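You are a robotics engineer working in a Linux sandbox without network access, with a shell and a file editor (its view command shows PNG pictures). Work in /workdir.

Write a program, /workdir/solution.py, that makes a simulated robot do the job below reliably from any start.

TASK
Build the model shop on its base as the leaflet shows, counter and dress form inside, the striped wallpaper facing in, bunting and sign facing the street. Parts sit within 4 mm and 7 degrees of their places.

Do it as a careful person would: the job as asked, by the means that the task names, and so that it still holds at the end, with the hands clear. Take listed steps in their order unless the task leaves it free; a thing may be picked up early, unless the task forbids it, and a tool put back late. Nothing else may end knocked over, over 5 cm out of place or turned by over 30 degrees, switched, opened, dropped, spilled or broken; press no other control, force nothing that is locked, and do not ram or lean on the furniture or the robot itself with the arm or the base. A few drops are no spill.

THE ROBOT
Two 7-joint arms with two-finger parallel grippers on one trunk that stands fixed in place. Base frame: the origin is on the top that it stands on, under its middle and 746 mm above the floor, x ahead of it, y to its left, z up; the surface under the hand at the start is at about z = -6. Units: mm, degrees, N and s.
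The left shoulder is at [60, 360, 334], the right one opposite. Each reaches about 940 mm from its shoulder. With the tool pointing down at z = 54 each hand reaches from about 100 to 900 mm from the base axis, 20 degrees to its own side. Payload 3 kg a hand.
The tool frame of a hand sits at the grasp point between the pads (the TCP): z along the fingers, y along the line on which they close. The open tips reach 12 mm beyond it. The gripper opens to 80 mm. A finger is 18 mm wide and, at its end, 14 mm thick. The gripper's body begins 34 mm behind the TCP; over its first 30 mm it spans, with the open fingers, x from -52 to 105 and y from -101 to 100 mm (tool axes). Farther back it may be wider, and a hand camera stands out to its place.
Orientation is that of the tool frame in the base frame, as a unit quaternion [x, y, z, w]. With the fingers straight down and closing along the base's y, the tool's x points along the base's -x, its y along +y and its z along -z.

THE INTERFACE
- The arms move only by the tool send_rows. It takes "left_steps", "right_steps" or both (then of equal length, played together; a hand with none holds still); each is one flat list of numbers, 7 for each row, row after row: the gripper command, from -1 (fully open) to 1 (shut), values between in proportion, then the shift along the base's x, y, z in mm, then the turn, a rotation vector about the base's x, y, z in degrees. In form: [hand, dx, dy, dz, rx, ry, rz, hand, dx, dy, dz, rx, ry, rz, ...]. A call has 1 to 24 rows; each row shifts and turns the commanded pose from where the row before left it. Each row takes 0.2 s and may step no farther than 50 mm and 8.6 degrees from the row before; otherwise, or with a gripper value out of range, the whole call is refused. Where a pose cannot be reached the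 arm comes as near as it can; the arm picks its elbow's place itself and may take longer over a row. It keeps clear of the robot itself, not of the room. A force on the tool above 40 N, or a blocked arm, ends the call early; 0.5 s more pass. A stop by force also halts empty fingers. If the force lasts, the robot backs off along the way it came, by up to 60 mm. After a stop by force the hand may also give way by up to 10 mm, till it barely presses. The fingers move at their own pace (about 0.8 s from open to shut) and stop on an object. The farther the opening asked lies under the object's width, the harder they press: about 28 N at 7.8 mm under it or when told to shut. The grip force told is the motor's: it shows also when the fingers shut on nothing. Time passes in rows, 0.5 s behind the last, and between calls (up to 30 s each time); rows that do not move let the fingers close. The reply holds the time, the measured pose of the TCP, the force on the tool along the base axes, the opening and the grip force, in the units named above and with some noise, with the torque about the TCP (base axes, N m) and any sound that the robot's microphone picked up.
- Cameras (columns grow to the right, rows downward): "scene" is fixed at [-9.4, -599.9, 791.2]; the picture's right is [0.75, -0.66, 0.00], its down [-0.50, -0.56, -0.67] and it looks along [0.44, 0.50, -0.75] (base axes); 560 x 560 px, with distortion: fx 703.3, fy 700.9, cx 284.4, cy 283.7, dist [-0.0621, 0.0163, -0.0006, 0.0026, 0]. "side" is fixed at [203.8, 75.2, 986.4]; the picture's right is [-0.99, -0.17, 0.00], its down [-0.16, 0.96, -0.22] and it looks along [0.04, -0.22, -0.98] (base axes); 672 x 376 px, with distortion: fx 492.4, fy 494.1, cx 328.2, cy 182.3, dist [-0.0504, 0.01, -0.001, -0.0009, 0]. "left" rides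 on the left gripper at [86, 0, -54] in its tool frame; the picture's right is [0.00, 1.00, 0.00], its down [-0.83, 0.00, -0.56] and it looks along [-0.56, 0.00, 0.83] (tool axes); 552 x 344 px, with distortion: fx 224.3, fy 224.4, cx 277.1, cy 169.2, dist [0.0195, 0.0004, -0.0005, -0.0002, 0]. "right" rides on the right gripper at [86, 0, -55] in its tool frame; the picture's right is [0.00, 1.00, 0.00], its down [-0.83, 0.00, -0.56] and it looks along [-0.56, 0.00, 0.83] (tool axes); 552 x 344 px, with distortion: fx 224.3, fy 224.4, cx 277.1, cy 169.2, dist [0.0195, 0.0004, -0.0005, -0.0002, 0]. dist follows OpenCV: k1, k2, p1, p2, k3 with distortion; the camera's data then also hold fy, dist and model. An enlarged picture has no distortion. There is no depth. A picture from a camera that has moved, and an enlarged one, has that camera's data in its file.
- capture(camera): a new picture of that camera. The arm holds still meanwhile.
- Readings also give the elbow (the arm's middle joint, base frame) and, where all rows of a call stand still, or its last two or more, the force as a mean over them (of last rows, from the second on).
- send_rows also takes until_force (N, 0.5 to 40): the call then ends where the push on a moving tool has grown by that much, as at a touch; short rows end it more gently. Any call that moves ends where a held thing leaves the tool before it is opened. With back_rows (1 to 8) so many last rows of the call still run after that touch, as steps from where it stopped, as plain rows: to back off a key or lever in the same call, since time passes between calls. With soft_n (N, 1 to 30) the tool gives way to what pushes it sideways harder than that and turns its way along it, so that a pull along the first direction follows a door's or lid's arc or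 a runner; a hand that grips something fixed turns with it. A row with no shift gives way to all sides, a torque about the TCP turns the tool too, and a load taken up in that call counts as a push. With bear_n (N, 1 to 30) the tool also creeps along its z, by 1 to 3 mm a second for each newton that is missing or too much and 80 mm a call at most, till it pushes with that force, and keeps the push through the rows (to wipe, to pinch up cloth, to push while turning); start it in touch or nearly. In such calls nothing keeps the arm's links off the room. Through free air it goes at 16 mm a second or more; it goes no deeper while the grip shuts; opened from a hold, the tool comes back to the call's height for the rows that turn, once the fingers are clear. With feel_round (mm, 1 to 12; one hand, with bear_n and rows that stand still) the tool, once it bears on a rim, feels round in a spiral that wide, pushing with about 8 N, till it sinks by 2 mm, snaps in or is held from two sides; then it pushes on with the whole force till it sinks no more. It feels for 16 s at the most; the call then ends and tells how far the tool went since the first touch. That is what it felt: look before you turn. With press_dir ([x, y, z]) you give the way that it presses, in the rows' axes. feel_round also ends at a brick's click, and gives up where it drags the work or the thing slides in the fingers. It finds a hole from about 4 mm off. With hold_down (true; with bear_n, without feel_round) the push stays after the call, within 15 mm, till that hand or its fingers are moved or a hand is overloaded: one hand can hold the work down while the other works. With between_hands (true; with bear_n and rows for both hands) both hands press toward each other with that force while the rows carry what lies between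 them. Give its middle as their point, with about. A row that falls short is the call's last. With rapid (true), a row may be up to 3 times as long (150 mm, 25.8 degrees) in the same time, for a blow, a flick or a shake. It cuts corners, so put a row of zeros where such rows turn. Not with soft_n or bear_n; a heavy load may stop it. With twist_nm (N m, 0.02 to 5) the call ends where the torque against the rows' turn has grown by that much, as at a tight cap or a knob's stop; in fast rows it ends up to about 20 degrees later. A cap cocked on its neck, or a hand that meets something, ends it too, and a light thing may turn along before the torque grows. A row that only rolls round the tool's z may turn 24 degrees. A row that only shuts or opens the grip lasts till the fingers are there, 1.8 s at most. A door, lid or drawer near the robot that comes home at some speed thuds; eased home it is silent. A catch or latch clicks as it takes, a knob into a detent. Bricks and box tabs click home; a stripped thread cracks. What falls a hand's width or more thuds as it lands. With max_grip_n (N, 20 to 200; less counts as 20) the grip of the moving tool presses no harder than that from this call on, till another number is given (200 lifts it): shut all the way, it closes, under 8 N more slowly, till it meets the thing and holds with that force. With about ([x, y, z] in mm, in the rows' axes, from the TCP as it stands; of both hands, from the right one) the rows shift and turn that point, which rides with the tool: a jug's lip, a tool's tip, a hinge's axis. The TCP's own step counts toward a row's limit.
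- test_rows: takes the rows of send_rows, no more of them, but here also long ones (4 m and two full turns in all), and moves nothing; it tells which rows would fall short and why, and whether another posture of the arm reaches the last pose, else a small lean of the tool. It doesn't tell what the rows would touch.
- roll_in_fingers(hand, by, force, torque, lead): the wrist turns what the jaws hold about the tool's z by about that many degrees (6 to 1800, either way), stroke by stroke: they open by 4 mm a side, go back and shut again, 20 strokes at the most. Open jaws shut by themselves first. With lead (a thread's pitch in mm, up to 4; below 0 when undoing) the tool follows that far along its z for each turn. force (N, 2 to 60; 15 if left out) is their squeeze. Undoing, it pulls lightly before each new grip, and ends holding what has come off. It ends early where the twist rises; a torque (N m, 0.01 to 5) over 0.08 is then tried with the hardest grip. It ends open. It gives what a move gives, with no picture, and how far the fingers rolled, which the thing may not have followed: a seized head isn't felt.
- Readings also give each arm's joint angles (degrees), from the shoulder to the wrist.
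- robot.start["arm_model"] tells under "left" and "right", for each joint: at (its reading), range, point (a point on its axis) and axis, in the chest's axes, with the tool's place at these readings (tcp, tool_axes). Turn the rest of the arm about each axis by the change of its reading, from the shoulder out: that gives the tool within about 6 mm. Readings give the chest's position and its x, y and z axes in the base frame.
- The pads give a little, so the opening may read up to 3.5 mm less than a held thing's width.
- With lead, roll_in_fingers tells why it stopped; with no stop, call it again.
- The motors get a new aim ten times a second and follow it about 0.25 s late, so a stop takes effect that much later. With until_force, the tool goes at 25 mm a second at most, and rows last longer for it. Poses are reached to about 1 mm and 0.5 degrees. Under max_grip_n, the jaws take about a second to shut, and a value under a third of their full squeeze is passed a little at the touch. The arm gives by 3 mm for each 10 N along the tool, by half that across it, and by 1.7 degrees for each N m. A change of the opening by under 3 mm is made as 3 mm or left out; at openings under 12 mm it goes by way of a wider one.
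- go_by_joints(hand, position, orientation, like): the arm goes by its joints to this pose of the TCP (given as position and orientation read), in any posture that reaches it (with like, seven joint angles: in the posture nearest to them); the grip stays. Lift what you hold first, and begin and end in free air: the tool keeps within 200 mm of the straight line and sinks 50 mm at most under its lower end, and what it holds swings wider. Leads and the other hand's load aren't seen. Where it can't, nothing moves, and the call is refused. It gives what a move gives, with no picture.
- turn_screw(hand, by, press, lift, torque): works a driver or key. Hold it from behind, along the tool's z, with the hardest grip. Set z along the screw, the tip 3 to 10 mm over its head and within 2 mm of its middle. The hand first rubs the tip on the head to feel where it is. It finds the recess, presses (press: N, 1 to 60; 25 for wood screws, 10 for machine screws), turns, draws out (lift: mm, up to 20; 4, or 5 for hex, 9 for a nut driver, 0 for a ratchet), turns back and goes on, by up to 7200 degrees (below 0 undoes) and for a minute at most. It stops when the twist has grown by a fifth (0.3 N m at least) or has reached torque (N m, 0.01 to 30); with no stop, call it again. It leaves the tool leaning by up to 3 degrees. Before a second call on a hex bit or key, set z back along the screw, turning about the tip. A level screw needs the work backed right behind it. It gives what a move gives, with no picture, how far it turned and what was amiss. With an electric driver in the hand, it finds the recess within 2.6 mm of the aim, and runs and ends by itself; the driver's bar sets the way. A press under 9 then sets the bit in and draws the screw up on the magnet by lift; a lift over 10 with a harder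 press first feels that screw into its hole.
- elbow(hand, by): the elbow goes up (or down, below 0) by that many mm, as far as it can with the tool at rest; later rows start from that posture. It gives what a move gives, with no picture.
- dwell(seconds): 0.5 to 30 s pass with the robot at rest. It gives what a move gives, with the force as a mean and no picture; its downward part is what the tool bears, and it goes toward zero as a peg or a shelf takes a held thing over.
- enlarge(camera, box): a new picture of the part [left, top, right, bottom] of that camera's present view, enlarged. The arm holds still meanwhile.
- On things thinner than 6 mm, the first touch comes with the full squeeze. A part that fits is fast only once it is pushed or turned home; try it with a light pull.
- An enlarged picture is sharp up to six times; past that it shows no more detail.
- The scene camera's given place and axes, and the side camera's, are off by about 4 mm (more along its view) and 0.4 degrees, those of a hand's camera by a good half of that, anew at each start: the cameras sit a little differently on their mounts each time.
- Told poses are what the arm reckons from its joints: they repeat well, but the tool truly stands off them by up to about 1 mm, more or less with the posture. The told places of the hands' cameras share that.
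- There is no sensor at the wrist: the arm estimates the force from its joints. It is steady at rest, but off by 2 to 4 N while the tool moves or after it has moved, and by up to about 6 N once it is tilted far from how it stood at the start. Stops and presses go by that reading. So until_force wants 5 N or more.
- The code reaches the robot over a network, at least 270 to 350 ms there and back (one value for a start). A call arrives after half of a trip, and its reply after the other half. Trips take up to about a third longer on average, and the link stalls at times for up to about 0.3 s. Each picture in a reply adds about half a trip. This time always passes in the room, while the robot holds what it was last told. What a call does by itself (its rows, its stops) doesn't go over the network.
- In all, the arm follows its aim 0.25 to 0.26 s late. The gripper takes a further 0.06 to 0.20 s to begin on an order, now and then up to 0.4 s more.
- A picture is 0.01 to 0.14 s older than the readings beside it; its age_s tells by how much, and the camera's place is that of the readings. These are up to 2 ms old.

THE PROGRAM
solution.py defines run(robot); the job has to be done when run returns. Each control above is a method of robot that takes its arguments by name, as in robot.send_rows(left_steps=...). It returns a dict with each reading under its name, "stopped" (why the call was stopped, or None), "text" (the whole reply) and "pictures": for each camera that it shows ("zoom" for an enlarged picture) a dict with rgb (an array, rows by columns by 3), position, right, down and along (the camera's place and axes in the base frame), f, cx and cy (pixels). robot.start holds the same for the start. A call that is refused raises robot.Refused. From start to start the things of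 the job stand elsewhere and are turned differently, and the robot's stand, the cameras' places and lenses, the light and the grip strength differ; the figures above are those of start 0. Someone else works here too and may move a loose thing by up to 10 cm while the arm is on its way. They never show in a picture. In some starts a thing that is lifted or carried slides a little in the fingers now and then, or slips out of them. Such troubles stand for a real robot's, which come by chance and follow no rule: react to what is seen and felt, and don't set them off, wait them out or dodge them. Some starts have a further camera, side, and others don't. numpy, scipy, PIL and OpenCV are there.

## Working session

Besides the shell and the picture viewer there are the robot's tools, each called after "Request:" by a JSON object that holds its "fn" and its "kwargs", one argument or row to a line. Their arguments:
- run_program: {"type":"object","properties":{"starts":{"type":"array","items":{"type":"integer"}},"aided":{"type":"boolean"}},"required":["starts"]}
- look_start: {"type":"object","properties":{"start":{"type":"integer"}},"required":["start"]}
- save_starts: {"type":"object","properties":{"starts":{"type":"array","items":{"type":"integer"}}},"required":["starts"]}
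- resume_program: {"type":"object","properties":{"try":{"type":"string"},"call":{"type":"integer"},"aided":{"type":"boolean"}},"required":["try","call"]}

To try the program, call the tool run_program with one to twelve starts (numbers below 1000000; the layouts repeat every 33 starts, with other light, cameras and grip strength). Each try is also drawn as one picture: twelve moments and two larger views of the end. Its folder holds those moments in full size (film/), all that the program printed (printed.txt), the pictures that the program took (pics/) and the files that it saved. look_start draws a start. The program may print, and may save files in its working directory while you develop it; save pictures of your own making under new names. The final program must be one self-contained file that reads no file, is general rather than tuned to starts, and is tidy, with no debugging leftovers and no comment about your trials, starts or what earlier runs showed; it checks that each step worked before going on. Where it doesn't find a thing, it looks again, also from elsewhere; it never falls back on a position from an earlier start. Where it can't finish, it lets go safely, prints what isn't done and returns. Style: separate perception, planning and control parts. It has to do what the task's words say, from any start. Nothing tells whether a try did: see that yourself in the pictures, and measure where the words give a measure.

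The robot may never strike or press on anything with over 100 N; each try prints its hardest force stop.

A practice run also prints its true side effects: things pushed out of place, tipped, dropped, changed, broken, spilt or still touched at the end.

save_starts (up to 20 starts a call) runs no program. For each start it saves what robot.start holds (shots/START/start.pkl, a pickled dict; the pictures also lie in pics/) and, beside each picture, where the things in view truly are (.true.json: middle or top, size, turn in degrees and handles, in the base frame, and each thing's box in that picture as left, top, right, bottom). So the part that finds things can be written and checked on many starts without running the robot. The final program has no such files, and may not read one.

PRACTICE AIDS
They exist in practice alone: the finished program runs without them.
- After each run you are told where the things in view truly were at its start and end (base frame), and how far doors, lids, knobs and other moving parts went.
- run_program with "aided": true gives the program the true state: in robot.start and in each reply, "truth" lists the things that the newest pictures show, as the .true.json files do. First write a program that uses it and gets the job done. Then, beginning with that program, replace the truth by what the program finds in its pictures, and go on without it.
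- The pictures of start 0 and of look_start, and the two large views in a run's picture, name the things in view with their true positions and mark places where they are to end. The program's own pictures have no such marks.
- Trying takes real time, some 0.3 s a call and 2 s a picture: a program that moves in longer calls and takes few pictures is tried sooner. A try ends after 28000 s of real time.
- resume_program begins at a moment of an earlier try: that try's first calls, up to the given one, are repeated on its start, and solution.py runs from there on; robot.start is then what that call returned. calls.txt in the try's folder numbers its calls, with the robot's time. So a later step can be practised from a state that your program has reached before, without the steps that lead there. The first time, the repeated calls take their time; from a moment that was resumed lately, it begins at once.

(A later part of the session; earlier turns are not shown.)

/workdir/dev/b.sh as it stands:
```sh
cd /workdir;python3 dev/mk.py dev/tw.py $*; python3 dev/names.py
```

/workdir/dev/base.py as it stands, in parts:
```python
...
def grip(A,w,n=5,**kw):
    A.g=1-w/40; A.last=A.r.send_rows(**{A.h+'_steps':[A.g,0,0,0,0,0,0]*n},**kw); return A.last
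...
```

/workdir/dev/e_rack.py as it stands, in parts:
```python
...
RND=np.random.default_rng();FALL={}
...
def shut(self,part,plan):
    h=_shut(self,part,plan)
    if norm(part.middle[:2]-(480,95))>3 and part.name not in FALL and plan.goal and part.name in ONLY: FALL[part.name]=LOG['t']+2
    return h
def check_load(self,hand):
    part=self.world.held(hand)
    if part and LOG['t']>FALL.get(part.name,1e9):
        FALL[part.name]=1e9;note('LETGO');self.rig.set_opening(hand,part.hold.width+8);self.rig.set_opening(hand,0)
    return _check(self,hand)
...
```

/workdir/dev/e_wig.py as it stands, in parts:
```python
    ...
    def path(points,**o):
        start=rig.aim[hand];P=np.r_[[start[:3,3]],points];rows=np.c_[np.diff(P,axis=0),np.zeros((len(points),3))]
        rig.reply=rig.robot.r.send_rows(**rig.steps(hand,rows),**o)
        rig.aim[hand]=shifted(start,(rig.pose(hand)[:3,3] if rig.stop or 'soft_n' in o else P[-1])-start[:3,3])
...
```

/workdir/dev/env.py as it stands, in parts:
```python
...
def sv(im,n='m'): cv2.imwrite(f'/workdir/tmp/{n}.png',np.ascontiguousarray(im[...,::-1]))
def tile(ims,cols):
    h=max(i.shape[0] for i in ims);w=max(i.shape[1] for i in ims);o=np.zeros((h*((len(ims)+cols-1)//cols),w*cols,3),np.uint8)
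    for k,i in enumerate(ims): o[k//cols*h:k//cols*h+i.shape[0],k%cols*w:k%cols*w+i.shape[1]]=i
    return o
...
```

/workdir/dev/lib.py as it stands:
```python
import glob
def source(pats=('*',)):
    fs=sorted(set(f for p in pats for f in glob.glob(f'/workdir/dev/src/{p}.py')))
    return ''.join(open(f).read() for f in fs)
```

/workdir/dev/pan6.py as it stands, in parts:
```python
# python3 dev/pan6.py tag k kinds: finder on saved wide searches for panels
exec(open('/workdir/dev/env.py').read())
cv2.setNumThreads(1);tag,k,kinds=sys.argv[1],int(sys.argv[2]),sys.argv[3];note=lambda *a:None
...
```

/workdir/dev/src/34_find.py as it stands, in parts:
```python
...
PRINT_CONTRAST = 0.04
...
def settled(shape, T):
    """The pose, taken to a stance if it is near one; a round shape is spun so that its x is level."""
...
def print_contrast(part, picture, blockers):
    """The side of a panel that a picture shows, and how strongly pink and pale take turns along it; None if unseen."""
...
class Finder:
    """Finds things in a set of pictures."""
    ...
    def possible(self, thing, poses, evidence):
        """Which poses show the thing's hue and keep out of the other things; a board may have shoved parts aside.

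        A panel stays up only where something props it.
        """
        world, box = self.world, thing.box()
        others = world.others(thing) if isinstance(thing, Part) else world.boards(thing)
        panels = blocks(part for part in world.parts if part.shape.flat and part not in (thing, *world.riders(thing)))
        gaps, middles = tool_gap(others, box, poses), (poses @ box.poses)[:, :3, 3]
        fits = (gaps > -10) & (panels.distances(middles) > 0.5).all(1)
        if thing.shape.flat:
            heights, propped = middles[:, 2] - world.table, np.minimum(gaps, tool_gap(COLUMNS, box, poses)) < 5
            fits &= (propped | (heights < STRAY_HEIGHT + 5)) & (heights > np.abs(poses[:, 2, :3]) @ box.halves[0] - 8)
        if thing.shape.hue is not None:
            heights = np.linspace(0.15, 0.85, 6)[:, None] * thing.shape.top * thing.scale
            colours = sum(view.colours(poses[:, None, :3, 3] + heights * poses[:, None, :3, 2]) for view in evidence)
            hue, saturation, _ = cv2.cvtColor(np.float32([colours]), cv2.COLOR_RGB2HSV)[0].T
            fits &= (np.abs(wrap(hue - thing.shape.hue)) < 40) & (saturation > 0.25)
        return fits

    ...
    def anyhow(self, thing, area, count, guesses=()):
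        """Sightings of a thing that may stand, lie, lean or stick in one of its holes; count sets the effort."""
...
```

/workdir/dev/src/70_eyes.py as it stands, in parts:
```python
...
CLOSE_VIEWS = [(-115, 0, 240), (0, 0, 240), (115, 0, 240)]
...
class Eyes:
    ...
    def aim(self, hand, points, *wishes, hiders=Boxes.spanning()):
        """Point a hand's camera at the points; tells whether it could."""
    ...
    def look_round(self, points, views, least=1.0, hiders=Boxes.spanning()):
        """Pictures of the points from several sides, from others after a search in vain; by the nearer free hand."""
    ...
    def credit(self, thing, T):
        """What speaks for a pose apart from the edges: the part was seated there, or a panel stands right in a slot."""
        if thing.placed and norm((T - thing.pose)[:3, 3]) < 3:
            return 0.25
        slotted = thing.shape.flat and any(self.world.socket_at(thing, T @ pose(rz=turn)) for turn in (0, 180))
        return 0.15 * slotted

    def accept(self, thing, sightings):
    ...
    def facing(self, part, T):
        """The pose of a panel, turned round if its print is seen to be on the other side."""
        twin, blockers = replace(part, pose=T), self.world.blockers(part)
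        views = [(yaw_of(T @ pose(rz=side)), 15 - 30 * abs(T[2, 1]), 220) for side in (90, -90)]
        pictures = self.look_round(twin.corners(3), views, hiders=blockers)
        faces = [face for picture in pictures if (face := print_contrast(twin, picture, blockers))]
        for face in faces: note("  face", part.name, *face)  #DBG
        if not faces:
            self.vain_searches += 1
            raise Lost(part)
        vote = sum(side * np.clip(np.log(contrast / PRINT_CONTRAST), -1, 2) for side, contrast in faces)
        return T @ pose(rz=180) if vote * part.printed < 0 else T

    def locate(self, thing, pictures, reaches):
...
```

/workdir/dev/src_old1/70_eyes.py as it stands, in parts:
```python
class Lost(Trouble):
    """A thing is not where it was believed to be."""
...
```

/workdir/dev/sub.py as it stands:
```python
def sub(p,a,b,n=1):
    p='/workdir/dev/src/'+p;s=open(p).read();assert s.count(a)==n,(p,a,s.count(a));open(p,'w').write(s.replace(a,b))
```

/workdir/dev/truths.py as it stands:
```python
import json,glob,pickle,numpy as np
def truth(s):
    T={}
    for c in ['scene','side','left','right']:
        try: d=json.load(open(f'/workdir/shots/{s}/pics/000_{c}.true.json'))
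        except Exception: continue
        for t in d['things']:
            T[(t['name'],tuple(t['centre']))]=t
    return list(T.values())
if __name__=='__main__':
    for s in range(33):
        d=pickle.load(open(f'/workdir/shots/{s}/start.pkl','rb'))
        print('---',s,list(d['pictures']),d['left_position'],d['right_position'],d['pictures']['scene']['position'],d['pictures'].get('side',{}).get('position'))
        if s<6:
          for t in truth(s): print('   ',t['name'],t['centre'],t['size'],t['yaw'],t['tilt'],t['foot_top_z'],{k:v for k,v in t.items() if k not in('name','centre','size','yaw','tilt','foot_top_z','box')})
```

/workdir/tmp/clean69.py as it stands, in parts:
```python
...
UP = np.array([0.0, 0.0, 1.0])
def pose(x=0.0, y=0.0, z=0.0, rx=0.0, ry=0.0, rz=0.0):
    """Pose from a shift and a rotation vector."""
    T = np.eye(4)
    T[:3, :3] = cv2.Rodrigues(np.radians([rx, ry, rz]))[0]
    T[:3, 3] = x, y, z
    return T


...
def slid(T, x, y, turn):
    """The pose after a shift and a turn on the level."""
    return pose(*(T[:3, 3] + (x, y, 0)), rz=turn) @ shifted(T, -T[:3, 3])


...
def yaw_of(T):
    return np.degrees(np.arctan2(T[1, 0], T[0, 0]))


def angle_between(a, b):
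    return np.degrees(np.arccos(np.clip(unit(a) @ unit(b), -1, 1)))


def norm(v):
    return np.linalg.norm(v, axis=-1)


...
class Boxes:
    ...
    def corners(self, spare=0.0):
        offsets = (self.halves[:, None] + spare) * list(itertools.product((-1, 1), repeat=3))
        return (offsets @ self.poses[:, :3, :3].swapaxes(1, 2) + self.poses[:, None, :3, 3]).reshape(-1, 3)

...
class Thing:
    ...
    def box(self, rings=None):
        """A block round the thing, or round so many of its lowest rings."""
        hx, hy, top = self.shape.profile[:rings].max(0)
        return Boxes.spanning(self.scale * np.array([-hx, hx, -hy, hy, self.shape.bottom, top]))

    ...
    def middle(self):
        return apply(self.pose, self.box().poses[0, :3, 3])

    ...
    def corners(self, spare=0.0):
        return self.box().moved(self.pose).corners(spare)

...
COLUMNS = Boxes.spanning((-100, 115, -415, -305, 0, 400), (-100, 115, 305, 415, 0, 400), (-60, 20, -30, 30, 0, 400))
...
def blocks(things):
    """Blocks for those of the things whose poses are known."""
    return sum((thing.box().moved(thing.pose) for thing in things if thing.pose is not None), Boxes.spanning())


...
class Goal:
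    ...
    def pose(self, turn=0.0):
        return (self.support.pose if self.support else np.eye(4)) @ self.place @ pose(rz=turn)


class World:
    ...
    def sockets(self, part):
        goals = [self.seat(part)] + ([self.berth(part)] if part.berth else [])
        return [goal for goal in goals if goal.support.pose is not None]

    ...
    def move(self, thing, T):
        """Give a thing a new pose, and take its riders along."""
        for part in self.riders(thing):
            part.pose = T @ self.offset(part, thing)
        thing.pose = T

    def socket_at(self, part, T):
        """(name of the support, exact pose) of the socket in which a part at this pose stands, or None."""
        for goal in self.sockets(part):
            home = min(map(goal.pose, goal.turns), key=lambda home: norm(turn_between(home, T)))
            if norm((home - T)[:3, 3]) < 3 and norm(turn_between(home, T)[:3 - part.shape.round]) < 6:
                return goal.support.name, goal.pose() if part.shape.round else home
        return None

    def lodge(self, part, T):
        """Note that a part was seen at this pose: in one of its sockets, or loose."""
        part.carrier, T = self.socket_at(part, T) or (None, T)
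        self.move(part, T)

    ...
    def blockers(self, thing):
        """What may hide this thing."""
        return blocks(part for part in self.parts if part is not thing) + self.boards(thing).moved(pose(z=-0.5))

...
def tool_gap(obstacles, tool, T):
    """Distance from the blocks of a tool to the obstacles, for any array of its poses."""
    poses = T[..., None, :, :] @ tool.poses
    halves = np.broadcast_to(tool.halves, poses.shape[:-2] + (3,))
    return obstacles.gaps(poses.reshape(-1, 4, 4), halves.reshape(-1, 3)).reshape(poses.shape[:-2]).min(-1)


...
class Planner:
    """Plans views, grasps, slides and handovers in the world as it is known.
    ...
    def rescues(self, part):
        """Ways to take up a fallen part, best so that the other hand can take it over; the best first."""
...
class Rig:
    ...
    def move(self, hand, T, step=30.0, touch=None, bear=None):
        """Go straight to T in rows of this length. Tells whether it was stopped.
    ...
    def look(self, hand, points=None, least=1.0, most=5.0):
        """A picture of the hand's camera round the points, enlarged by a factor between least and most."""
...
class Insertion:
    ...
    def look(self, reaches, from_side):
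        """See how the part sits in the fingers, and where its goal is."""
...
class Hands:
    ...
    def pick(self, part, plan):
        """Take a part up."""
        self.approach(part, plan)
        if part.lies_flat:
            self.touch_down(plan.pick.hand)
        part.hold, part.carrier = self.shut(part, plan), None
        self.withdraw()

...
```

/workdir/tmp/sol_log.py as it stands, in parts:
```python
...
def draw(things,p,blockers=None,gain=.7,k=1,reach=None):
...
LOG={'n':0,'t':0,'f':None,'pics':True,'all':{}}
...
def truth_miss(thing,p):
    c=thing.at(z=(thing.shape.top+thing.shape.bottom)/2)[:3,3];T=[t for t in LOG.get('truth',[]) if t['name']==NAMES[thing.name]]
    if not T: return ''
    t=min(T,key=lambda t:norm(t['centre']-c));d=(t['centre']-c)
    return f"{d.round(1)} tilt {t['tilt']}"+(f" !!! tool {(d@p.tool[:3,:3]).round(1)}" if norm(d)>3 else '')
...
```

```bash
cd /workdir && python3 dev/lg.py '070_*' | cut -c1-330
```

```text
# 070_start200
 CAL (-2,1,-4 t0) c3 E:left 0.99 t0
184 counter left 2.4 L12.0: ^235 <goon 8.27> p8 p0
362 stand right 2.1 L-12.0: ^387 <goon 8.45> p0
467 long wall left 0.6 L0.0: ^482 <LETGO> <long wall LOST> w7 c8 E:long 1.03 t0 f-0.01 f+0.22
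556 long wall left 0.6 L0.0: ^573 <goon 7.60> p7 p0
613 left wall right 1.3 L0.0: ^636 <LETGO> <left wall LOST> w9 c10 E:left 1.11 t1 f-0.28
716 left wall right 1.3 L0.0: ^738 <goon 8.19> p8 <goon 8.1> p8 <goon 9.12> p9 p0
815 right wall left 0.8 L0.0: ^837 <LETGO> <right wall LOST> w11 c12 E:righ 0.99 t43 <right wall LOST> w13 c14 E:righ 0.79 t40 c15 E:righ 0.54 t25 (135,15,-2 t0) c16 E:righ 0.46 t12 (119,-9,-4 t0) c17 E:righ 0.50 t16 (27,-10,-11 t0) a18 c19 E:righ 0.43 t88 (-193,-225,23 t43) c20 E:righ 0.62 t83 (-147,526,36 t0) c21 E:righ 0.55 t
1388 rescue right wall right 9.7 4 [17. 0. 78.]: ^1413
1417 right wall right 0.2 L-1.2 to rack: S <goon 9.74> p10 <goon 9.62> p10 p0
1533 window left 1.7 L0.0: <window LOST> w27 c28 E:wind 0.75 t8 c29 E:wind 0.69 t7 c30 E:wind 0.73 t8 c31 E:wind 0.75 t8 a32 c33 E:wind 0.59 t90 (227,389,36 t8) c34 E:wind 0.49 t90 (-218,122,38 t8) c35 E:wind 0.66 t90 (243,500,36 t8) c36 E:wind 0.55 t91 (-79,583,42 t8) <window LOST> w37 c38 E:wind 0.81 t8 c39 E:wind 0.76 t11 (-3
2179 rescue window right 7 4 [46. 0. 46.]: ^2220
2248 window left 1.7 L0.0: ^2268 <LETGO> <window LOST> w47 c48 E:wind 1.00 t1 f-0.01 f+0.38
2384 gate right 1.3 L0.0: ^2408 <LETGO> <gate LOST> w49 c50 E:gate 1.12 t1 f-0.01 f+0.25
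2487 gate right 1.3 L0.0: ^2511 <goon 7.80> p0
# 070_start203
 CAL (2,-4,0 t0) c3 E:left 1.03 t0
491 long wall left 1.4 L0.0: ^506 <LETGO> <long wall LOST> w7 c8 E:long 1.08 t3 f-0.30 f+0.01
628 left wall left 4.3 L-30.0: ^647 <LETGO> <left wall LOST> w9 c10 E:left 1.15 t1 f-0.34
763 right wall left 1.4 L0.0: ^782 <LETGO> <right wall LOST> w11 c12 E:righ 1.18 t0 f-0.01 f+0.35
902 window left 2.6 L0.0: ^918 <LETGO> <window LOST> w13 c14 E:wind 1.02 t1 f-0.53 f+0.01
1040 gate left 2.3 L0.0: ^1062 <LETGO> <gate LOST> w15 c16 E:gate 1.23 t4 f-0.27 f+0.01
1138 gate left 2.3 L0.0: ^1154 <goon 7.10> p-0
# 070_start207
 CAL (2,-1,-3 t0) c3 E:left 0.98 t1
171 counter right 10.7 L-50 to None: ^218 <NOVIEW 2> p0
499 long wall left 1.4 L0.0: ^514 <LETGO> <long wall LOST> w7 c8 E:long 1.09 t0 f-0.27 f+0.00
638 left wall left 1.4 L0.0: ^655 <LETGO> <left wall LOST> w9 c10 E:left 1.20 t1 f-0.41 f+0.01
772 right wall left 1.7 L12.0: ^789 <LETGO> <right wall LOST> w11 c12 E:righ 1.20 t0 f-0.37 f+0.02
862 right wall left 1.7 L12.0: ^879 <goon 7.9> p8 p0
921 window left 2 L0.0: ^938 <LETGO> <window LOST> w13 c14 E:wind 0.96 t1 f-0.42 f+0.00
1060 gate left 1 L0.0: ^1077 <LETGO> <gate LOST> w15 c16 E:gate 1.23 t1 f-0.28 f+0.01
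# 070_start231
165 counter left 1.2 L0.0: ^210 <goon 1.00> p1
329 long wall left 2.3 L0.0: ^349 [031_lon 0.48/59 (-2,0,-16 t0)] [033_lon 0.63/59 (-2,0,-15 t0)] <goon 15.02> p15 [035_lon 0.46/59 (-2,-0,-16 t0)] S <long wall has slid in fingers>
426 left wall left 1.6 L0.0: REF REF REF REF ^446 <LETGO> <left wall LOST> w5 c6 E:left 1.14 t0 f-0.33 f+0.01
519 left wall left 1.6 L0.0: ^536 <goon 8.41> p1
568 right wall left 1.7 L12.0: ^586 <LETGO> <right wall LOST> w7 c8 E:righ 1.02 t9 f-0.01 f+0.30
662 rescue right wall right 8 4.2 [21. 0. 81.]: ^714
743 right wall left 1.7 L12.0: ^765 S <goon 9.38> p9 <goon 1.39> p1
808 window left 2.5 L0.0: ^826 <LETGO> <window LOST> w9 c10 E:wind 0.96 t10 f-0.39 f+0.01
904 rescue window right 6.1 4.2 [47. 0. 82.]: ^935
1014 gate left 1.1 L0.0: REF REF REF REF ^1035 <LETGO> <gate LOST> w11 c12 E:gate 1.17 t1 f-0.01 f+0.32
```

```bash
cd /workdir && awk '$1>=838 && $1<=1390' runs/070_start200/log.txt | grep -v "fit\|saved" | cut -c1-140 | head -40; cat > tmp/q.py <<'E'
exec(open('/workdir/dev/env.py').read())
note=lambda *a:None
ims=[]
for n in (12,28):
    W,P,th,d=look(f'/workdir/runs/070_start200/look{n}.pkl');m,T=Finder(W,P).anyhow(th,d['area'],60000)[0];tw=replace(th,pose=T)
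    print(m,tw.middle,T[:3,:3],[print_contrast(tw,p,W.blockers(th)) for p in P])
    ims+=[cv2.resize(draw([tw],p,W.blockers(th)),(480,300),interpolation=cv2.INTER_AREA) for p in P]+[np.zeros((300,480,3),np.uint8)]*(3-len(P))
sv(tile(ims,3))
E
python3 tmp/q.py
```

```text
   841 LETGO
   844 TROUBLE the right wall is not where it was
   895 examined right wall 0.994 42.662 [-0.4 -0.1 -0.5] tilt 43
   911 TROUBLE the right wall is not where it was
   972 GO off 8.997 None [ -14.   -3.   62.  146.    5.   36. -156.] [-5.3, -2.6, 53.3, 145.8, 3.6, 35.8, -155.0]
   972 examined right wall 0.79 40.286 [ 0.2 -0.9 -2.1] tilt 43
  1001 examined right wall 0.535 25.477 [135.1  15.4  -1.9] tilt 0 !!! tool [-29.6 132.2  11.5]
  1028 examined right wall 0.458 12.409 [119.4  -9.1  -3.5] tilt 0 !!! tool [-49.6 109.    3.7]
  1050 examined right wall 0.503 16.44 [ 27.3 -10.  -11. ] tilt 0 !!! tool [-18.6  22.3  10.9]
  1147 GO off 12.52 None [ 46.   2. -39. 148.   3.  30. -66.] [33.5, 2.2, -27.1, 147.5, 2.0, 30.7, -65.3]
  1151 GO off 15.149 None [ 54.   2. -37. 148.   2.  30.  60.] [39.3, 1.9, -22.3, 147.8, 1.5, 30.6, 60.6]
  1158 examined right wall 0.43 88.225 [-193.3 -224.9   23.1] tilt 43 !!! tool [-145.3 -258.6  -22.9]
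  1178 examined right wall 0.624 83.278 [-146.9  526.1   36.3] tilt 0 !!! tool [486.4 248.6 -36.9]
  1200 examined right wall 0.545 86.053 [ 165.9 -276.9   17.3] tilt 43 !!! tool [-253.   -64.5 -190.5]
  1220 examined right wall 0.592 88.437 [-146.2  415.6   35.2] tilt 0 !!! tool [404.6 174.2 -36.6]
  1240 TROUBLE the right wall is not where it was
  1294 GO off 7.946 None [ -6.  -1.  59. 152.  -3.  36. -81.] [2.2, -1.2, 51.1, 151.7, -3.7, 35.7, -80.7]
  1298 examined right wall 0.976 42.725 [-0.3  0.1 -0.4] tilt 43
  1311 TROUBLE the right wall is not where it was
  1369 GO off 16.529 None [   5.    1.   44.  144.   -2.   35. -174.] [21.6, 1.3, 28.0, 143.6, -1.0, 35.5, -174.8]
  1369 examined right wall 0.93 42.364 [-0.7 -0.5 -1. ] tilt 43
  1388   face right wall -1.0 0.005
  1388 ==== rescue right wall right 9.736 4.042 [17.  0. 78.]
0.7705631455726155 [325.24  40.11  33.05] [[-0.28  0.75  0.61]
 [-0.96 -0.21 -0.17]
 [ 0.   -0.63  0.78]] [None, (np.float64(-1.0), np.float32(0.0043174922)), None]
0.7522512220260276 [353.65  79.84  35.19] [[ 0.27 -0.95 -0.13]
 [ 0.96  0.27  0.04]
 [ 0.   -0.13  0.99]] [None, (np.float64(1.0), np.float32(0.3739065)), (np.float64(-1.0), np.float32(0.00848408))]
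```

View /workdir/tmp/m.png

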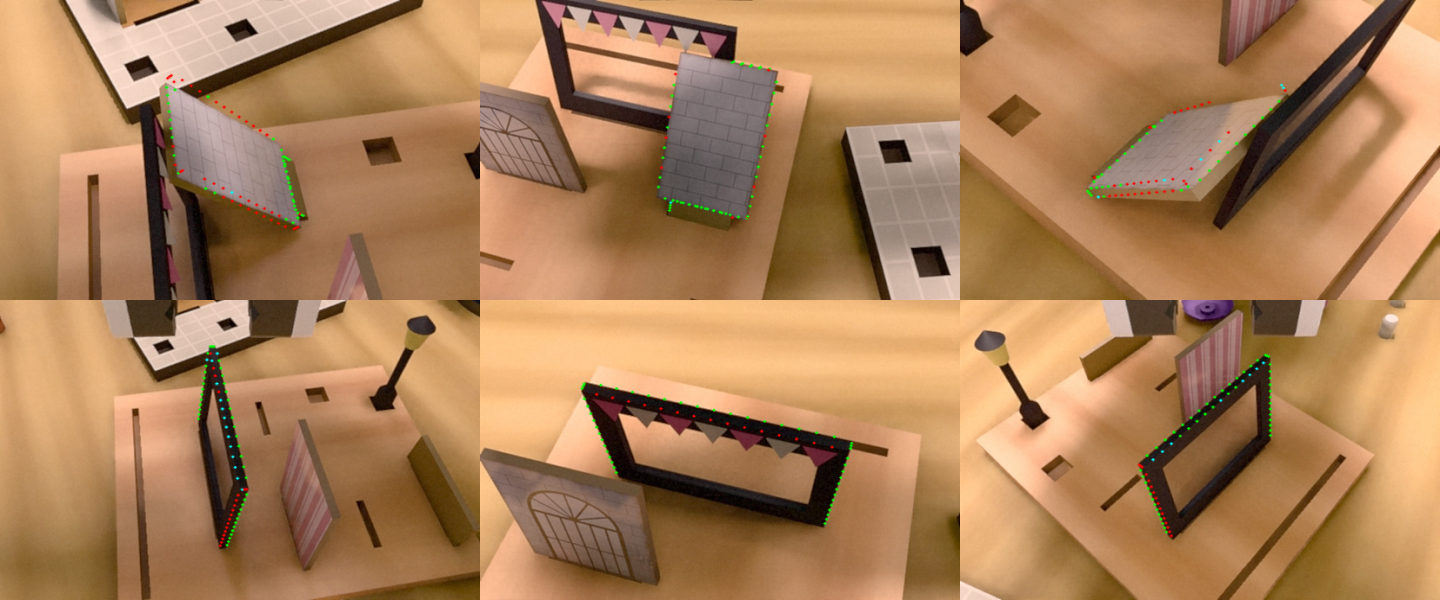

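```bash
cd /workdir && python3 - <<'E'
import sys;sys.path.insert(0,'dev')
from sub import sub
sub('70_eyes.py','''        """What speaks for a pose apart from the edges: the part was seated there, or a panel stands right in a slot."""
        if thing.placed and norm((T - thing.pose)[:3, 3]) < 3:
            return 0.25
        slotted = thing.shape.flat and any(self.world.socket_at(thing, T @ pose(rz=turn)) for turn in (0, 180))
        return 0.15 * slotted
''','''        """What speaks for a pose apart from the edges: the part was seated there, or a panel's foot is in a slot."""
        if thing.placed and norm((T - thing.pose)[:3, 3]) < 3:
            return 0.25
        slots = self.world.sockets(thing) if thing.shape.flat and angle_between(T[:3, 2], UP) < 12 else []
        return 0.15 * any(norm((T - slot.pose())[:3, 3]) < 3 for slot in slots)
''')
sub('70_eyes.py','''        views = [(yaw_of(T @ pose(rz=side)), 15 - 30 * abs(T[2, 1]), 220) for side in (90, -90)]
        pictures = self.look_round(twin.corners(3), views, hiders=blockers)
        faces = [face for picture in pictures if (face := print_contrast(twin, picture, blockers))]
        for face in faces: note("  face", part.name, *face)  #DBG
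        if not faces:
            self.vain_searches += 1
            raise Lost(part)
        vote = sum(side * np.clip(np.log(contrast / PRINT_CONTRAST), -1, 2) for side, contrast in faces)
        return T @ pose(rz=180) if vote * part.printed < 0 else T
''','''        face_on = [(yaw_of(T @ pose(rz=side)), 15 - 30 * abs(T[2, 1]), 220) for side in (90, -90)]
        for views in (face_on, CLOSE_VIEWS):
            pictures = self.look_round(twin.corners(3), views, hiders=blockers)
            if faces := [face for picture in pictures if (face := print_contrast(twin, picture, blockers))]:
                for face in faces: note("  face", part.name, *face)  #DBG
                vote = sum(side * np.clip(np.log(contrast / PRINT_CONTRAST), -1, 2) for side, contrast in faces)
                return T @ pose(rz=180) if vote * part.printed < 0 else T
        self.vain_searches += 1
        raise Lost(part)
''')
s=open('dev/e_rack.py').read()
s=s.replace("FALL[part.name]=1e9;note('LETGO');","FALL[part.name]=1e9;self.rig.move(hand,slid(self.rig.aim[hand],*RND.uniform(-30,30,2),RND.uniform(-20,20)),10);note('LETGO');").replace("norm(part.middle[:2]-(480,95))>3 and ","")
open('dev/e_rack.py','w').write(s)
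E
bash dev/b.sh dev/e_rack.py
```

```text
(no output)
```

Request:
{"fn": "run_program", "kwargs": {
  "starts": [231,203,207],
  "aided": true
}}

```text
start 231: the simulator could not run this start; take another

start 203: the program ran to its end; ended at 5449 s after 2769 calls; force stops 0; side effects: none; picture: runs/071_start203/film.png
truly, at the start (base frame, mm): shop base middle [162.0, -187.0, 1.0], turned -33.0 degrees; shop counter middle [283.0, -472.0, 10.0], turned 9.0 degrees; dress form stand middle [365.0, -284.0, 15.0], turned 15.0 degrees; dress form middle [267.0, -363.0, 10.0], turned -152.0 degrees; long shop wall middle [323.0, 19.0, 37.0], turned -124.0 degrees; short shop wall middle [241.0, 126.0, 37.0], turned -124.0 degrees; short shop wall middle [228.0, 31.0, 37.0], turned -124.0 degrees; gate panel middle [273.0, 98.0, 37.0], turned -124.0 degrees; window panel middle [288.0, 43.0, 37.0], turned -124.0 degrees; shop roof middle [364.0, -155.0, 3.0], turned -97.0 degrees; shop sign middle [200.0, 143.0, 15.0], turned -124.0 degrees; chimney middle [311.0, -393.0, 10.0], turned -81.0 degrees; rose pot middle [451.0, -198.0, 9.0], turned 103.0 degrees; rose pot middle [430.0, -56.0, 9.0], turned 30.0 degrees; street lamp middle [157.0, 79.0, 40.0], turned -124.0 degrees; shop leaflet middle [579.0, -205.0, 123.0], turned -91.0 degrees
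truly, at the end (base frame, mm): shop base middle [237.0, -164.0, 1.0], turned 69.0 degrees; shop counter middle [204.0, -182.0, 14.0], turned 70.0 degrees; dress form stand middle [228.0, -133.0, 20.0], turned -40.0 degrees; dress form middle [228.0, -133.0, 43.0], turned 155.0 degrees; long shop wall middle [352.0, 27.0, 7.0], turned -127.0 degrees; short shop wall middle [193.0, -222.0, 37.0], turned -21.0 degrees; short shop wall middle [242.0, -92.0, 37.0], turned 159.0 degrees; gate panel middle [387.0, -330.0, 32.0], turned 116.0 degrees; window panel middle [271.0, 42.0, 37.0], turned -127.0 degrees; shop roof middle [364.0, -155.0, 3.0], turned -97.0 degrees; shop sign middle [193.0, 142.0, 15.0], turned -127.0 degrees; chimney middle [311.0, -393.0, 10.0], turned -81.0 degrees; rose pot middle [451.0, -198.0, 9.0], turned 103.0 degrees; rose pot middle [430.0, -56.0, 9.0], turned 30.0 degrees; street lamp middle [147.0, 82.0, 40.0], turned -127.0 degrees; book back board middle [294.0, -757.0, 18.0], turned -90.0 degrees
BAD [('long wall', [219.5, -83.6, -29.9], 74, 164), ('window', [177.9, 44.9, 0.1], 10, 164)] 9

start 207: the program ran to its end; ended at 2167 s after 1163 calls; force stops 0; side effects: none; picture: runs/071_start207/film.png
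truly, at the start (base frame, mm): shop base middle [363.0, -320.0, -2.0], turned -86.0 degrees; shop counter middle [102.0, -485.0, 7.0], turned 139.0 degrees; dress form stand middle [500.0, -157.0, 14.0], turned -52.0 degrees; dress form middle [265.0, -393.0, 8.0], turned 17.0 degrees; long shop wall middle [515.0, -30.0, 38.0], turned -89.0 degrees; short shop wall middle [371.0, 14.0, 38.0], turned -89.0 degrees; short shop wall middle [421.0, -80.0, 38.0], turned -89.0 degrees; gate panel middle [419.0, 10.0, 38.0], turned -89.0 degrees; window panel middle [467.0, -31.0, 38.0], turned -89.0 degrees; shop roof middle [532.0, -419.0, 0.0], turned 63.0 degrees; shop sign middle [324.0, 3.0, 14.0], turned -89.0 degrees; chimney middle [403.0, -538.0, 8.0], turned 107.0 degrees; rose pot middle [334.0, -461.0, 7.0], turned -175.0 degrees; rose pot middle [182.0, -230.0, 7.0], turned -116.0 degrees; street lamp middle [326.0, -82.0, 41.0], turned -89.0 degrees; book cover middle [391.0, -670.0, 5.0], turned -85.0 degrees
truly, at the end (base frame, mm): shop base middle [390.0, -296.0, -2.0], turned -143.0 degrees; shop counter middle [432.0, -299.0, 13.0], turned -144.0 degrees; dress form stand middle [379.0, -330.0, 19.0], turned 59.0 degrees; dress form middle [379.0, -331.0, 44.0], turned 58.0 degrees; long shop wall middle [420.0, -335.0, 38.0], turned -143.0 degrees; short shop wall middle [466.0, -268.0, 38.0], turned 126.0 degrees; short shop wall middle [342.0, -360.0, 38.0], turned -53.0 degrees; gate panel middle [429.0, -263.0, 38.0], turned -143.0 degrees; window panel middle [365.0, -311.0, 38.0], turned -143.0 degrees; shop roof middle [532.0, -419.0, 0.0], turned 63.0 degrees; shop sign middle [321.0, 3.0, 14.0], turned -88.0 degrees; chimney middle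 [403.0, -538.0, 8.0], turned 107.0 degrees; rose pot middle [334.0, -461.0, 7.0], turned -175.0 degrees; rose pot middle [182.0, -230.0, 7.0], turned -116.0 degrees; street lamp middle [323.0, -81.0, 41.0], turned -87.0 degrees; book page middle [297.0, -679.0, 4.0], turned -85.0 degrees
BAD [('roof', [-39.4, 160.5, -83.3], 0, 154), ('chimney', [77.3, 167.4, -92.5], 0, 20)] 6
```

```bash
cd /workdir && python3 dev/lg.py '071_*' | cut -c1-400; ls runs/071_start231 2>/dev/null | head
```

```text
# 071_start203
 CAL (2,-4,0 t0) c3 E:left 1.01 t0
494 long wall left 1.4 L0.0: ^510 <LETGO> <long wall LOST> w7 c8 E:long 1.06 t43 <long wall LOST> w9 c10 E:long 0.91 t40 <long wall LOST> w11 c12 E:long 0.88 t40 <long wall LOST> w13 c14 E:long 1.04 t43 <long wall LOST> w15 c16 E:long 0.96 t43 <long wall LOST> <GAVEUP long wall>
962 left wall left 4.3 L-30.0: ^980 <LETGO> <left wall LOST> w18 c19 E:left 1.01 t1 f+0.33
1059 rescue left wall right 11.8 41.8 [ 0. -6. 45.]: ^1088
1166 right wall left 1.4 L0.0: ^1185 <LETGO> <right wall LOST> w20 c21 E:righ 1.02 t91 f+0.00 f+0.00
1443 rescue right wall left 6.9 66.6 [-26. -12. 41.]: ^1460
1464 handover right wall right 8.7:
1540 window left 4.6 L0.0: <window LOST> w26 c27 E:wind 0.51 t16 (-16,-30,-25 t10) c28 E:wind 0.70 t5 (38,185,-8 t10) c29 E:wind 0.55 t11 (-21,-30,-0 t10) c30 E:wind 0.58 t19 (-11,49,-8 t10) a31 c32 E:wind 0.62 t97 (40,-323,29 t10) c33 E:wind 0.54 t88 (24,247,30 t10) c34 E:wind 0.51 t2 (-4,3,0 t10) c35 E:wind 0.64 t98 (40,-323,28 t10) <window LOST> w36 c37 E:wind 0.49 t147 (21,123,-92 t10) c38 E:w
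2500 rescue window right 6.4 3.8 [44. 0. 44.]: [088_win 0.31/82 (-30,-21,-63 t10)] <window LOST> w56 c57 E:wind 0.47 t20 (-21,-37,-20 t10) c58 E:wind 0.55 t26 (-7,-34,-51 t10) c59 E:wind 0.75 t1 (34,186,-0 t10) c60 E:wind 0.56 t154 (-7,-32,-4 t10) a61 c62 E:wind 0.63 t97 (40,-323,28 t10) c63 E:wind 0.54 t1 (36,189,0 t10) c64 E:wind 0.71 t180 (32,181,-3 t10) c65 E:wind 0.69 t87 (-29,615,29 t10) <wi
3177 rescue gate right 9.8 51.3 [ 0. -1. 74.]: ^3210
3236 rescue gate right 9.8 51.3 [ 0. -1. 74.]: ^3260
3263 rescue-lay gate: w77 c78 E:gate 0.75 t88 (152,-145,-4 t1) c79 E:gate 0.53 t90 (-133,-125,36 t1) c80 E:gate 0.51 t90 (-125,-117,36 t1) c81 E:gate 0.57 t90 (-126,8,32 t1) a82 c83 E:gate 0.45 t90 (-134,-715,11 t1) c84 E:gate 0.53 t96 (-160,-739,15 t1) c85 E:gate 0.59 t102 (158,-680,33 t1) c86 E:gate 0.53 t98 (255,97,32 t1) f-0.01
3597 rescue gate left 1.7 3.8 [17. 0. 38.]: [101_gat 0.56/76 (154,-143,-4 t1)] [102_gat 0.43/149 (154,-143,-4 t1)] [103_gat 0.34/166 (155,-142,-3 t1)] [104_gat 0.55/93 (155,-140,-3 t1)] <ALONE gate 0.55> <gate LOST> w87 c88 E:gate 0.55 t90 (259,-43,34 t1) c89 E:gate 0.64 t89 (189,-187,-2 t1) c90 E:gate 0.65 t1 (163,-123,-5 t1) c91 E:gate 0.56 t90 (255,-40,33 t1) a92 c93 E:gate 0.56 t89 (-131,-190,
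4196 slide gate [-31.3 -15.5] 0.0: [105_gat 0.82/45 (100,-339,-1 t1)] [106_gat 0.72/82 (100,-339,-1 t1)] [107_gat 0.51/69 (100,-339,-1 t1)] w104 c105 E:rack 0.94 t0 w106 c107 E:gate 0.77 t91 (106,-311,23 t1) c108 E:gate 0.85 t89 (183,-201,8 t1) f-0.07 f+0.34
4390 rescue gate left 3.3 3.8 [25. 0. 70.]: [108_gat 0.97/83 (182,-207,8 t1)] [109_gat 0.64/169 (182,-209,9 t1)] [110_gat 0.62/164 (181,-209,9 t1)] <gate LOST> w109 c110 E:gate 0.77 t91 (106,-311,23 t1) c111 E:gate 0.58 t9 (162,-122,-6 t1) c112 E:gate 0.78 t91 (106,-311,23 t1) c113 E:gate 0.60 t16 (43,-172,-14 t1) a114 c115 E:gate 0.47 t95 (-160,-739,15 t1) c116 E:gate 0.62 t87 (-100,-180,21 t1) c
5085 slide gate [33.9 -8.4] 0.0: [111_gat 0.68/74 (106,-310,23 t1)] [112_gat 0.67/160 (106,-310,23 t1)] [113_gat 0.85/104 (106,-310,23 t1)] w129 c130 E:rack 1.00 t0 w131 c132 E:gate 0.87 t76 (77,-304,24 t1) f-0.00 f-0.01
5263 rescue gate left 7.8 51.3 [ 0. -11. 7.]: [114_gat 0.52/103 (78,-304,25 t1)] [115_gat 0.50/205 (78,-304,24 t1)] [116_gat 0.54/202 (76,-303,23 t1)] <gate LOST> w133 c134 E:gate 0.84 t73 (62,-320,26 t1) c135 E:gate 0.70 t74 (9,-393,26 t1) c136 E:gate 0.85 t92 (199,-163,10 t1) f-0.02 f+0.06
5408 rescue gate left 2.5 3.8 [25. 0. 37.]: [117_gat 0.75/60 (199,-161,10 t1)] [118_gat 0.51/101 (200,-159,10 t1)] [119_gat 0.54/93 (200,-160,10 t1)] <gate LOST> <GAVEUP gate>
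# 071_start207
 CAL (2,-1,-3 t0) S:roof 0.78/0.43 S:stan 0.78/0.43
120 counter right 10.7 L-50 to None: ^175 <NOVIEW 2> p1
452 long wall left 1.4 L0.0: ^466 <LETGO> <long wall LOST> w6 c7 E:long 1.04 t102 f-0.32 f-0.27
543 rescue long wall left 11.7 73.7 [-89. -10. 46.]: <long wall LOST> w8 c9 E:long 1.04 t102 f+0.27 f+0.33
639 rescue long wall right 12.1 73.7 [-89. -10. 46.]: <long wall LOST> w10 c11 E:long 1.03 t102 f-0.32 f-0.27
749 rescue long wall left 13.2 73.7 [-89. -10. 46.]: <long wall LOST> w12 c13 E:long 1.03 t102 f-0.34 f-0.28
1026 rescue long wall left 7.5 73.7 [-83. -12. 46.]: ^1040
1043 handover long wall right 4.7:
1087 long wall right 0.6 L-0.2: <goon 7.97> p7 p1
1126 left wall left 1.4 L0.0: ^1144 <LETGO> <left wall LOST> w18 c19 E:left 1.00 t126 f+0.26 f+0.28
1215 rescue left wall left 2.6 46.3 [ 0. 4. 41.]: ^1231
1235 handover left wall right 3.8:
1286 left wall right 0.2 L0.0: <goon 8.38> p8 p-0
1325 right wall left 1.7 L12.0: <right wall LOST> w20 c21 E:righ 1.20 t9 f-0.35 f+0.01
1412 rescue right wall left 7.2 4.2 [23. 0. 47.]: ^1461
1488 right wall right 2.8 L22.0: ^1512 <LETGO> <right wall LOST> w22 c23 E:righ 0.99 t0 f-0.01 f+0.36
1646 window left 2 L0.0: <window LOST> w24 c25 E:wind 0.86 t9 f-0.38 f+0.01
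1736 rescue window left 6.7 4.2 [46. 0. 81.]: ^1766
1796 window left 2.5 L0.0: ^1811 <LETGO> <window LOST> w26 c27 E:wind 0.92 t0 f-0.45 f+0.00
1934 gate left 1 L0.0: ^1952 <LETGO> <gate LOST> w28 c29 E:gate 1.12 t90 f-0.24 f-0.22
2032 rescue gate left 3.2 56.8 [ 0. 12. 41.]: ^2049
2052 handover gate right 5.8:
2103 gate right 1.1 L12.1: <goon 8.59> p8 p0
```

View /workdir/runs/071_start203/film.png

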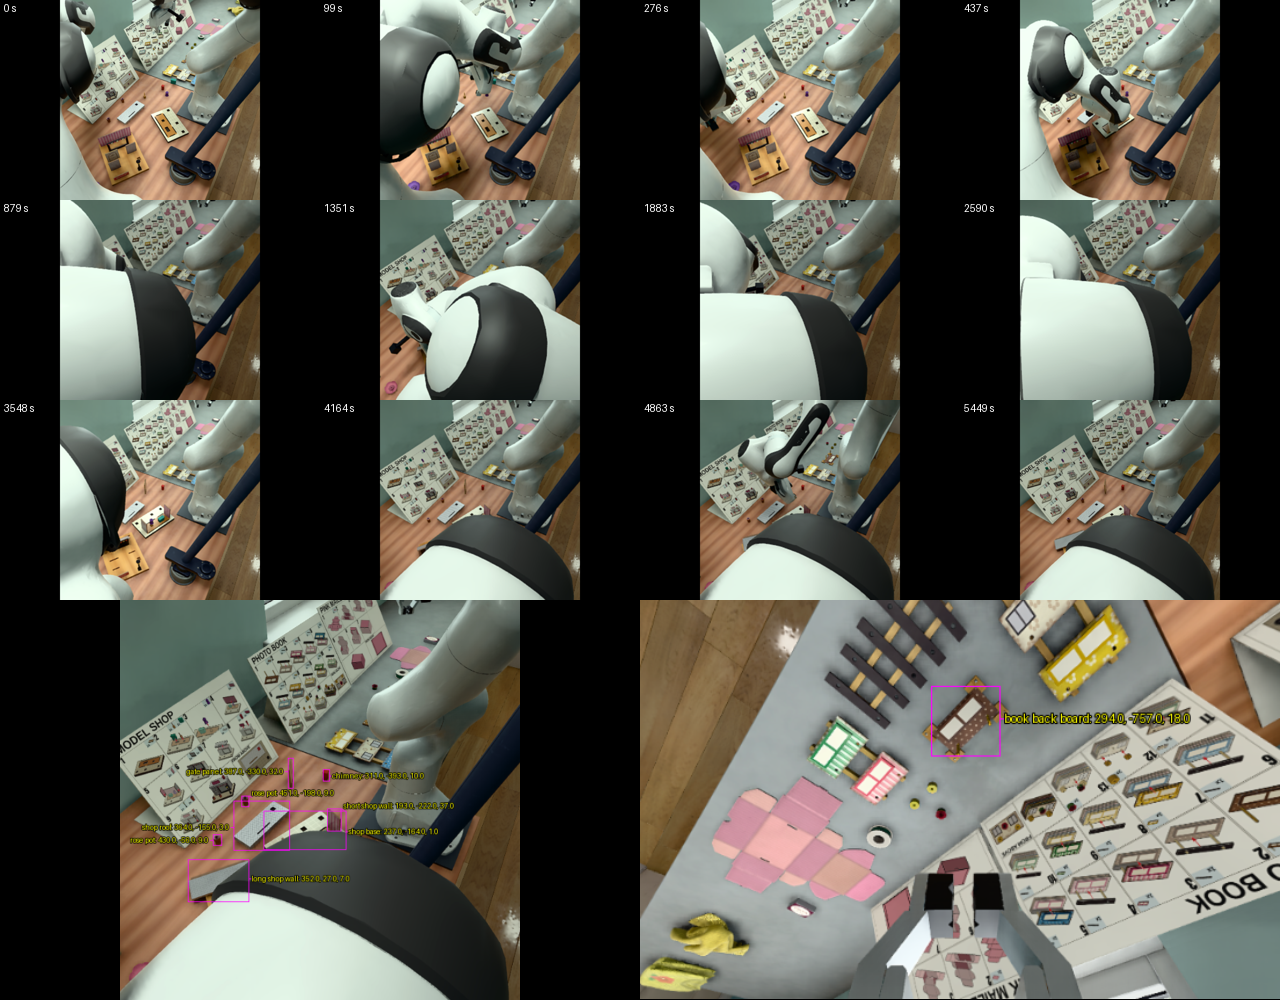

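```bash
cd /workdir && python3 - <<'E'
import sys;sys.path.insert(0,'dev')
from sub import sub
sub('34_find.py','''        A panel stays up only where something props it.
''','''        A panel stays up only where something props it, or where it was stood.
''')
sub('34_find.py','''            heights, propped = middles[:, 2] - world.table, np.minimum(gaps, tool_gap(COLUMNS, box, poses)) < 5
''','''            heights = middles[:, 2] - world.table
            propped = np.minimum(gaps, tool_gap(COLUMNS + blocks([thing]), box, poses)) < 5
''')
sub('70_eyes.py','''        """The pose of a panel, turned round if its print is seen to be on the other side."""
        twin, blockers = replace(part, pose=T), self.world.blockers(part)
''','''        """The pose of a panel, turned round if its print is seen to be on the other side.

        A part that seems to overlap the panel has given way to it, and may hide less than is believed.
        """
        twin, world = replace(part, pose=T), self.world
        apart = blocks(other for other in world.parts
                       if other is not part and tool_gap(blocks([other]), part.box(), T) > 0)
''')
sub('70_eyes.py','''        for views in (face_on, CLOSE_VIEWS):
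''','''        for views, blockers in ((face_on, world.blockers(part)), (CLOSE_VIEWS, apart)):
''')
E
cat > tmp/q.py <<'E'
exec(open('/workdir/dev/env.py').read())
note=lambda *a:None
cv2.setNumThreads(1);ims=[]
for n in map(int,sys.argv[2:]):
    W,P,th,d=look(f'/workdir/runs/071_start203/look{n:02d}.pkl');LOG['truth']=d['truth'];S=Finder(W,P).anyhow(th,d['area'],60000 if d['kind']=='close' else 270000);m,T=S[0];tw=replace(th,pose=T)
    apart=blocks(o for o in W.parts if o is not th and tool_gap(blocks([o]),th.box(),T)>0)
    print(n,th.name,round(m,2),truth_miss(tw,P[0]),[[(f:=print_contrast(tw,p,B)) and round(float(f[0]*f[1]),3) for p in P] for B in (W.blockers(th),apart)])
    if n==8:
        W.lodge(th,settled(th.shape,T));print([(round(p.cost,1),p.pick.hand,p.grip[:3,3].round(),round(p.width)) for p in Planner(W).rescues(th)[:3]])
    ims+=[cv2.resize(draw([tw],p,W.blockers(th)),(420,280),interpolation=cv2.INTER_AREA) for p in P]+[np.zeros((280,420,3),np.uint8)]*(3-len(P))
sv(tile(ims,3),sys.argv[1])
E
export OMP_NUM_THREADS=1 OPENBLAS_NUM_THREADS=1; python3 tmp/q.py m 8 26 & python3 tmp/q.py m1 77; wait; awk '$1>=540 && $1<=600' runs/071_start207/log.txt | cut -c1-170 | head -14;  awk '$1>=3150 && $1<=3265' runs/071_start203/log.txt | grep -v "fit" | cut -c1-150 | head -20
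```

```text
77 gate 1.09 [ 0.6 -0.2  0.4] tilt 1 [[None, None, None], [None, None, None]]
8 long wall 1.06 [-0.6 -0.7  0.9] tilt 44 [[None, None, None], [-0.007, None, -0.004]]
[(np.float64(10.1), 'left', array([ 79., -11.,  41.]), 67), (np.float64(10.3), 'right', array([ 79., -11.,  41.]), 67), (np.float64(10.5), 'left', array([ 79., -11.,  41.]), 67)]
26 window 0.55 [-24.1 -38.7 -63.2] tilt 10 !!! tool [-54.4 -16.8  53.2] [[None, None, None], [None, None, None]]
   543   face long wall -1.0 0.318
   543   face long wall -1.0 0.274
   543 ==== rescue long wall left 11.78 73.744 [-89. -10.  46.]
   550   fit 043_long_wall 0.83/136 [-0.09  0.18 -0.06 -0.08 -0.06 -0.02] true-est [ 0.7 -0.5 -0.8] tilt 102
   553   fit 044_long_wall 0.83/271 [ 0.02 -0.1  -0.35 -0.   -0.12 -0.03] true-est [ 0.6 -0.4 -0.5] tilt 102
   556   fit 045_long_wall 0.83/245 [ 0.08 -0.36 -0.59  0.02 -0.18  0.01] true-est [ 0.5 -0.  -0.3] tilt 102
   560 shut 0.0 73.744 [ 3.7 -2.1  1.8]
   562 TROUBLE the long wall is not where it was
   584   saved 8 wide
  3153 GO off 8.447 None [ -29.   -1.   81.  142.    2.   38. -150.] [-20.9, -1.0, 72.6, 141.9, 1.5, 38.2, -149.7]
  3153   saved 74 close
  3153 examined window 0.582 7.06 [-21.5  45.9 -11.4] tilt 10 !!! tool [50.5 -4.5 11.3]
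  3177   saved 75 close
  3177 examined window 0.602 96.499 [154.4 451.8  41.4] tilt 10 !!! tool [330.8 300.6 172.7]
  3177 TROUBLE the window is not where it was
  3177 GAVEUP window
  3177   saved 76 stuck
  3177 ==== rescue gate right 9.871 51.392 [ 0. -1. 74.]
  3210 shut 50.9 51.392 [ 0.6 -0.2  0.7]
  3210 lift
  3214 ==== gate right 0.316 lean -15.044 to rack
  3225 SAG 16.618 36.597
  3231   REPLY send_rows ['stopped in row 16 (right hand): the ']
  3231 pushed 0 6.0 -0.488 [0.44 0.3 ] lever 575
  3236 confirm gate 0.995
  3236 ==== rescue gate right 9.871 51.392 [ 0. -1. 74.]
  3260 shut 50.9 51.392 [0.1 0.  0.4]
  3260 lift
  3263 ==== rescue-lay gate
```

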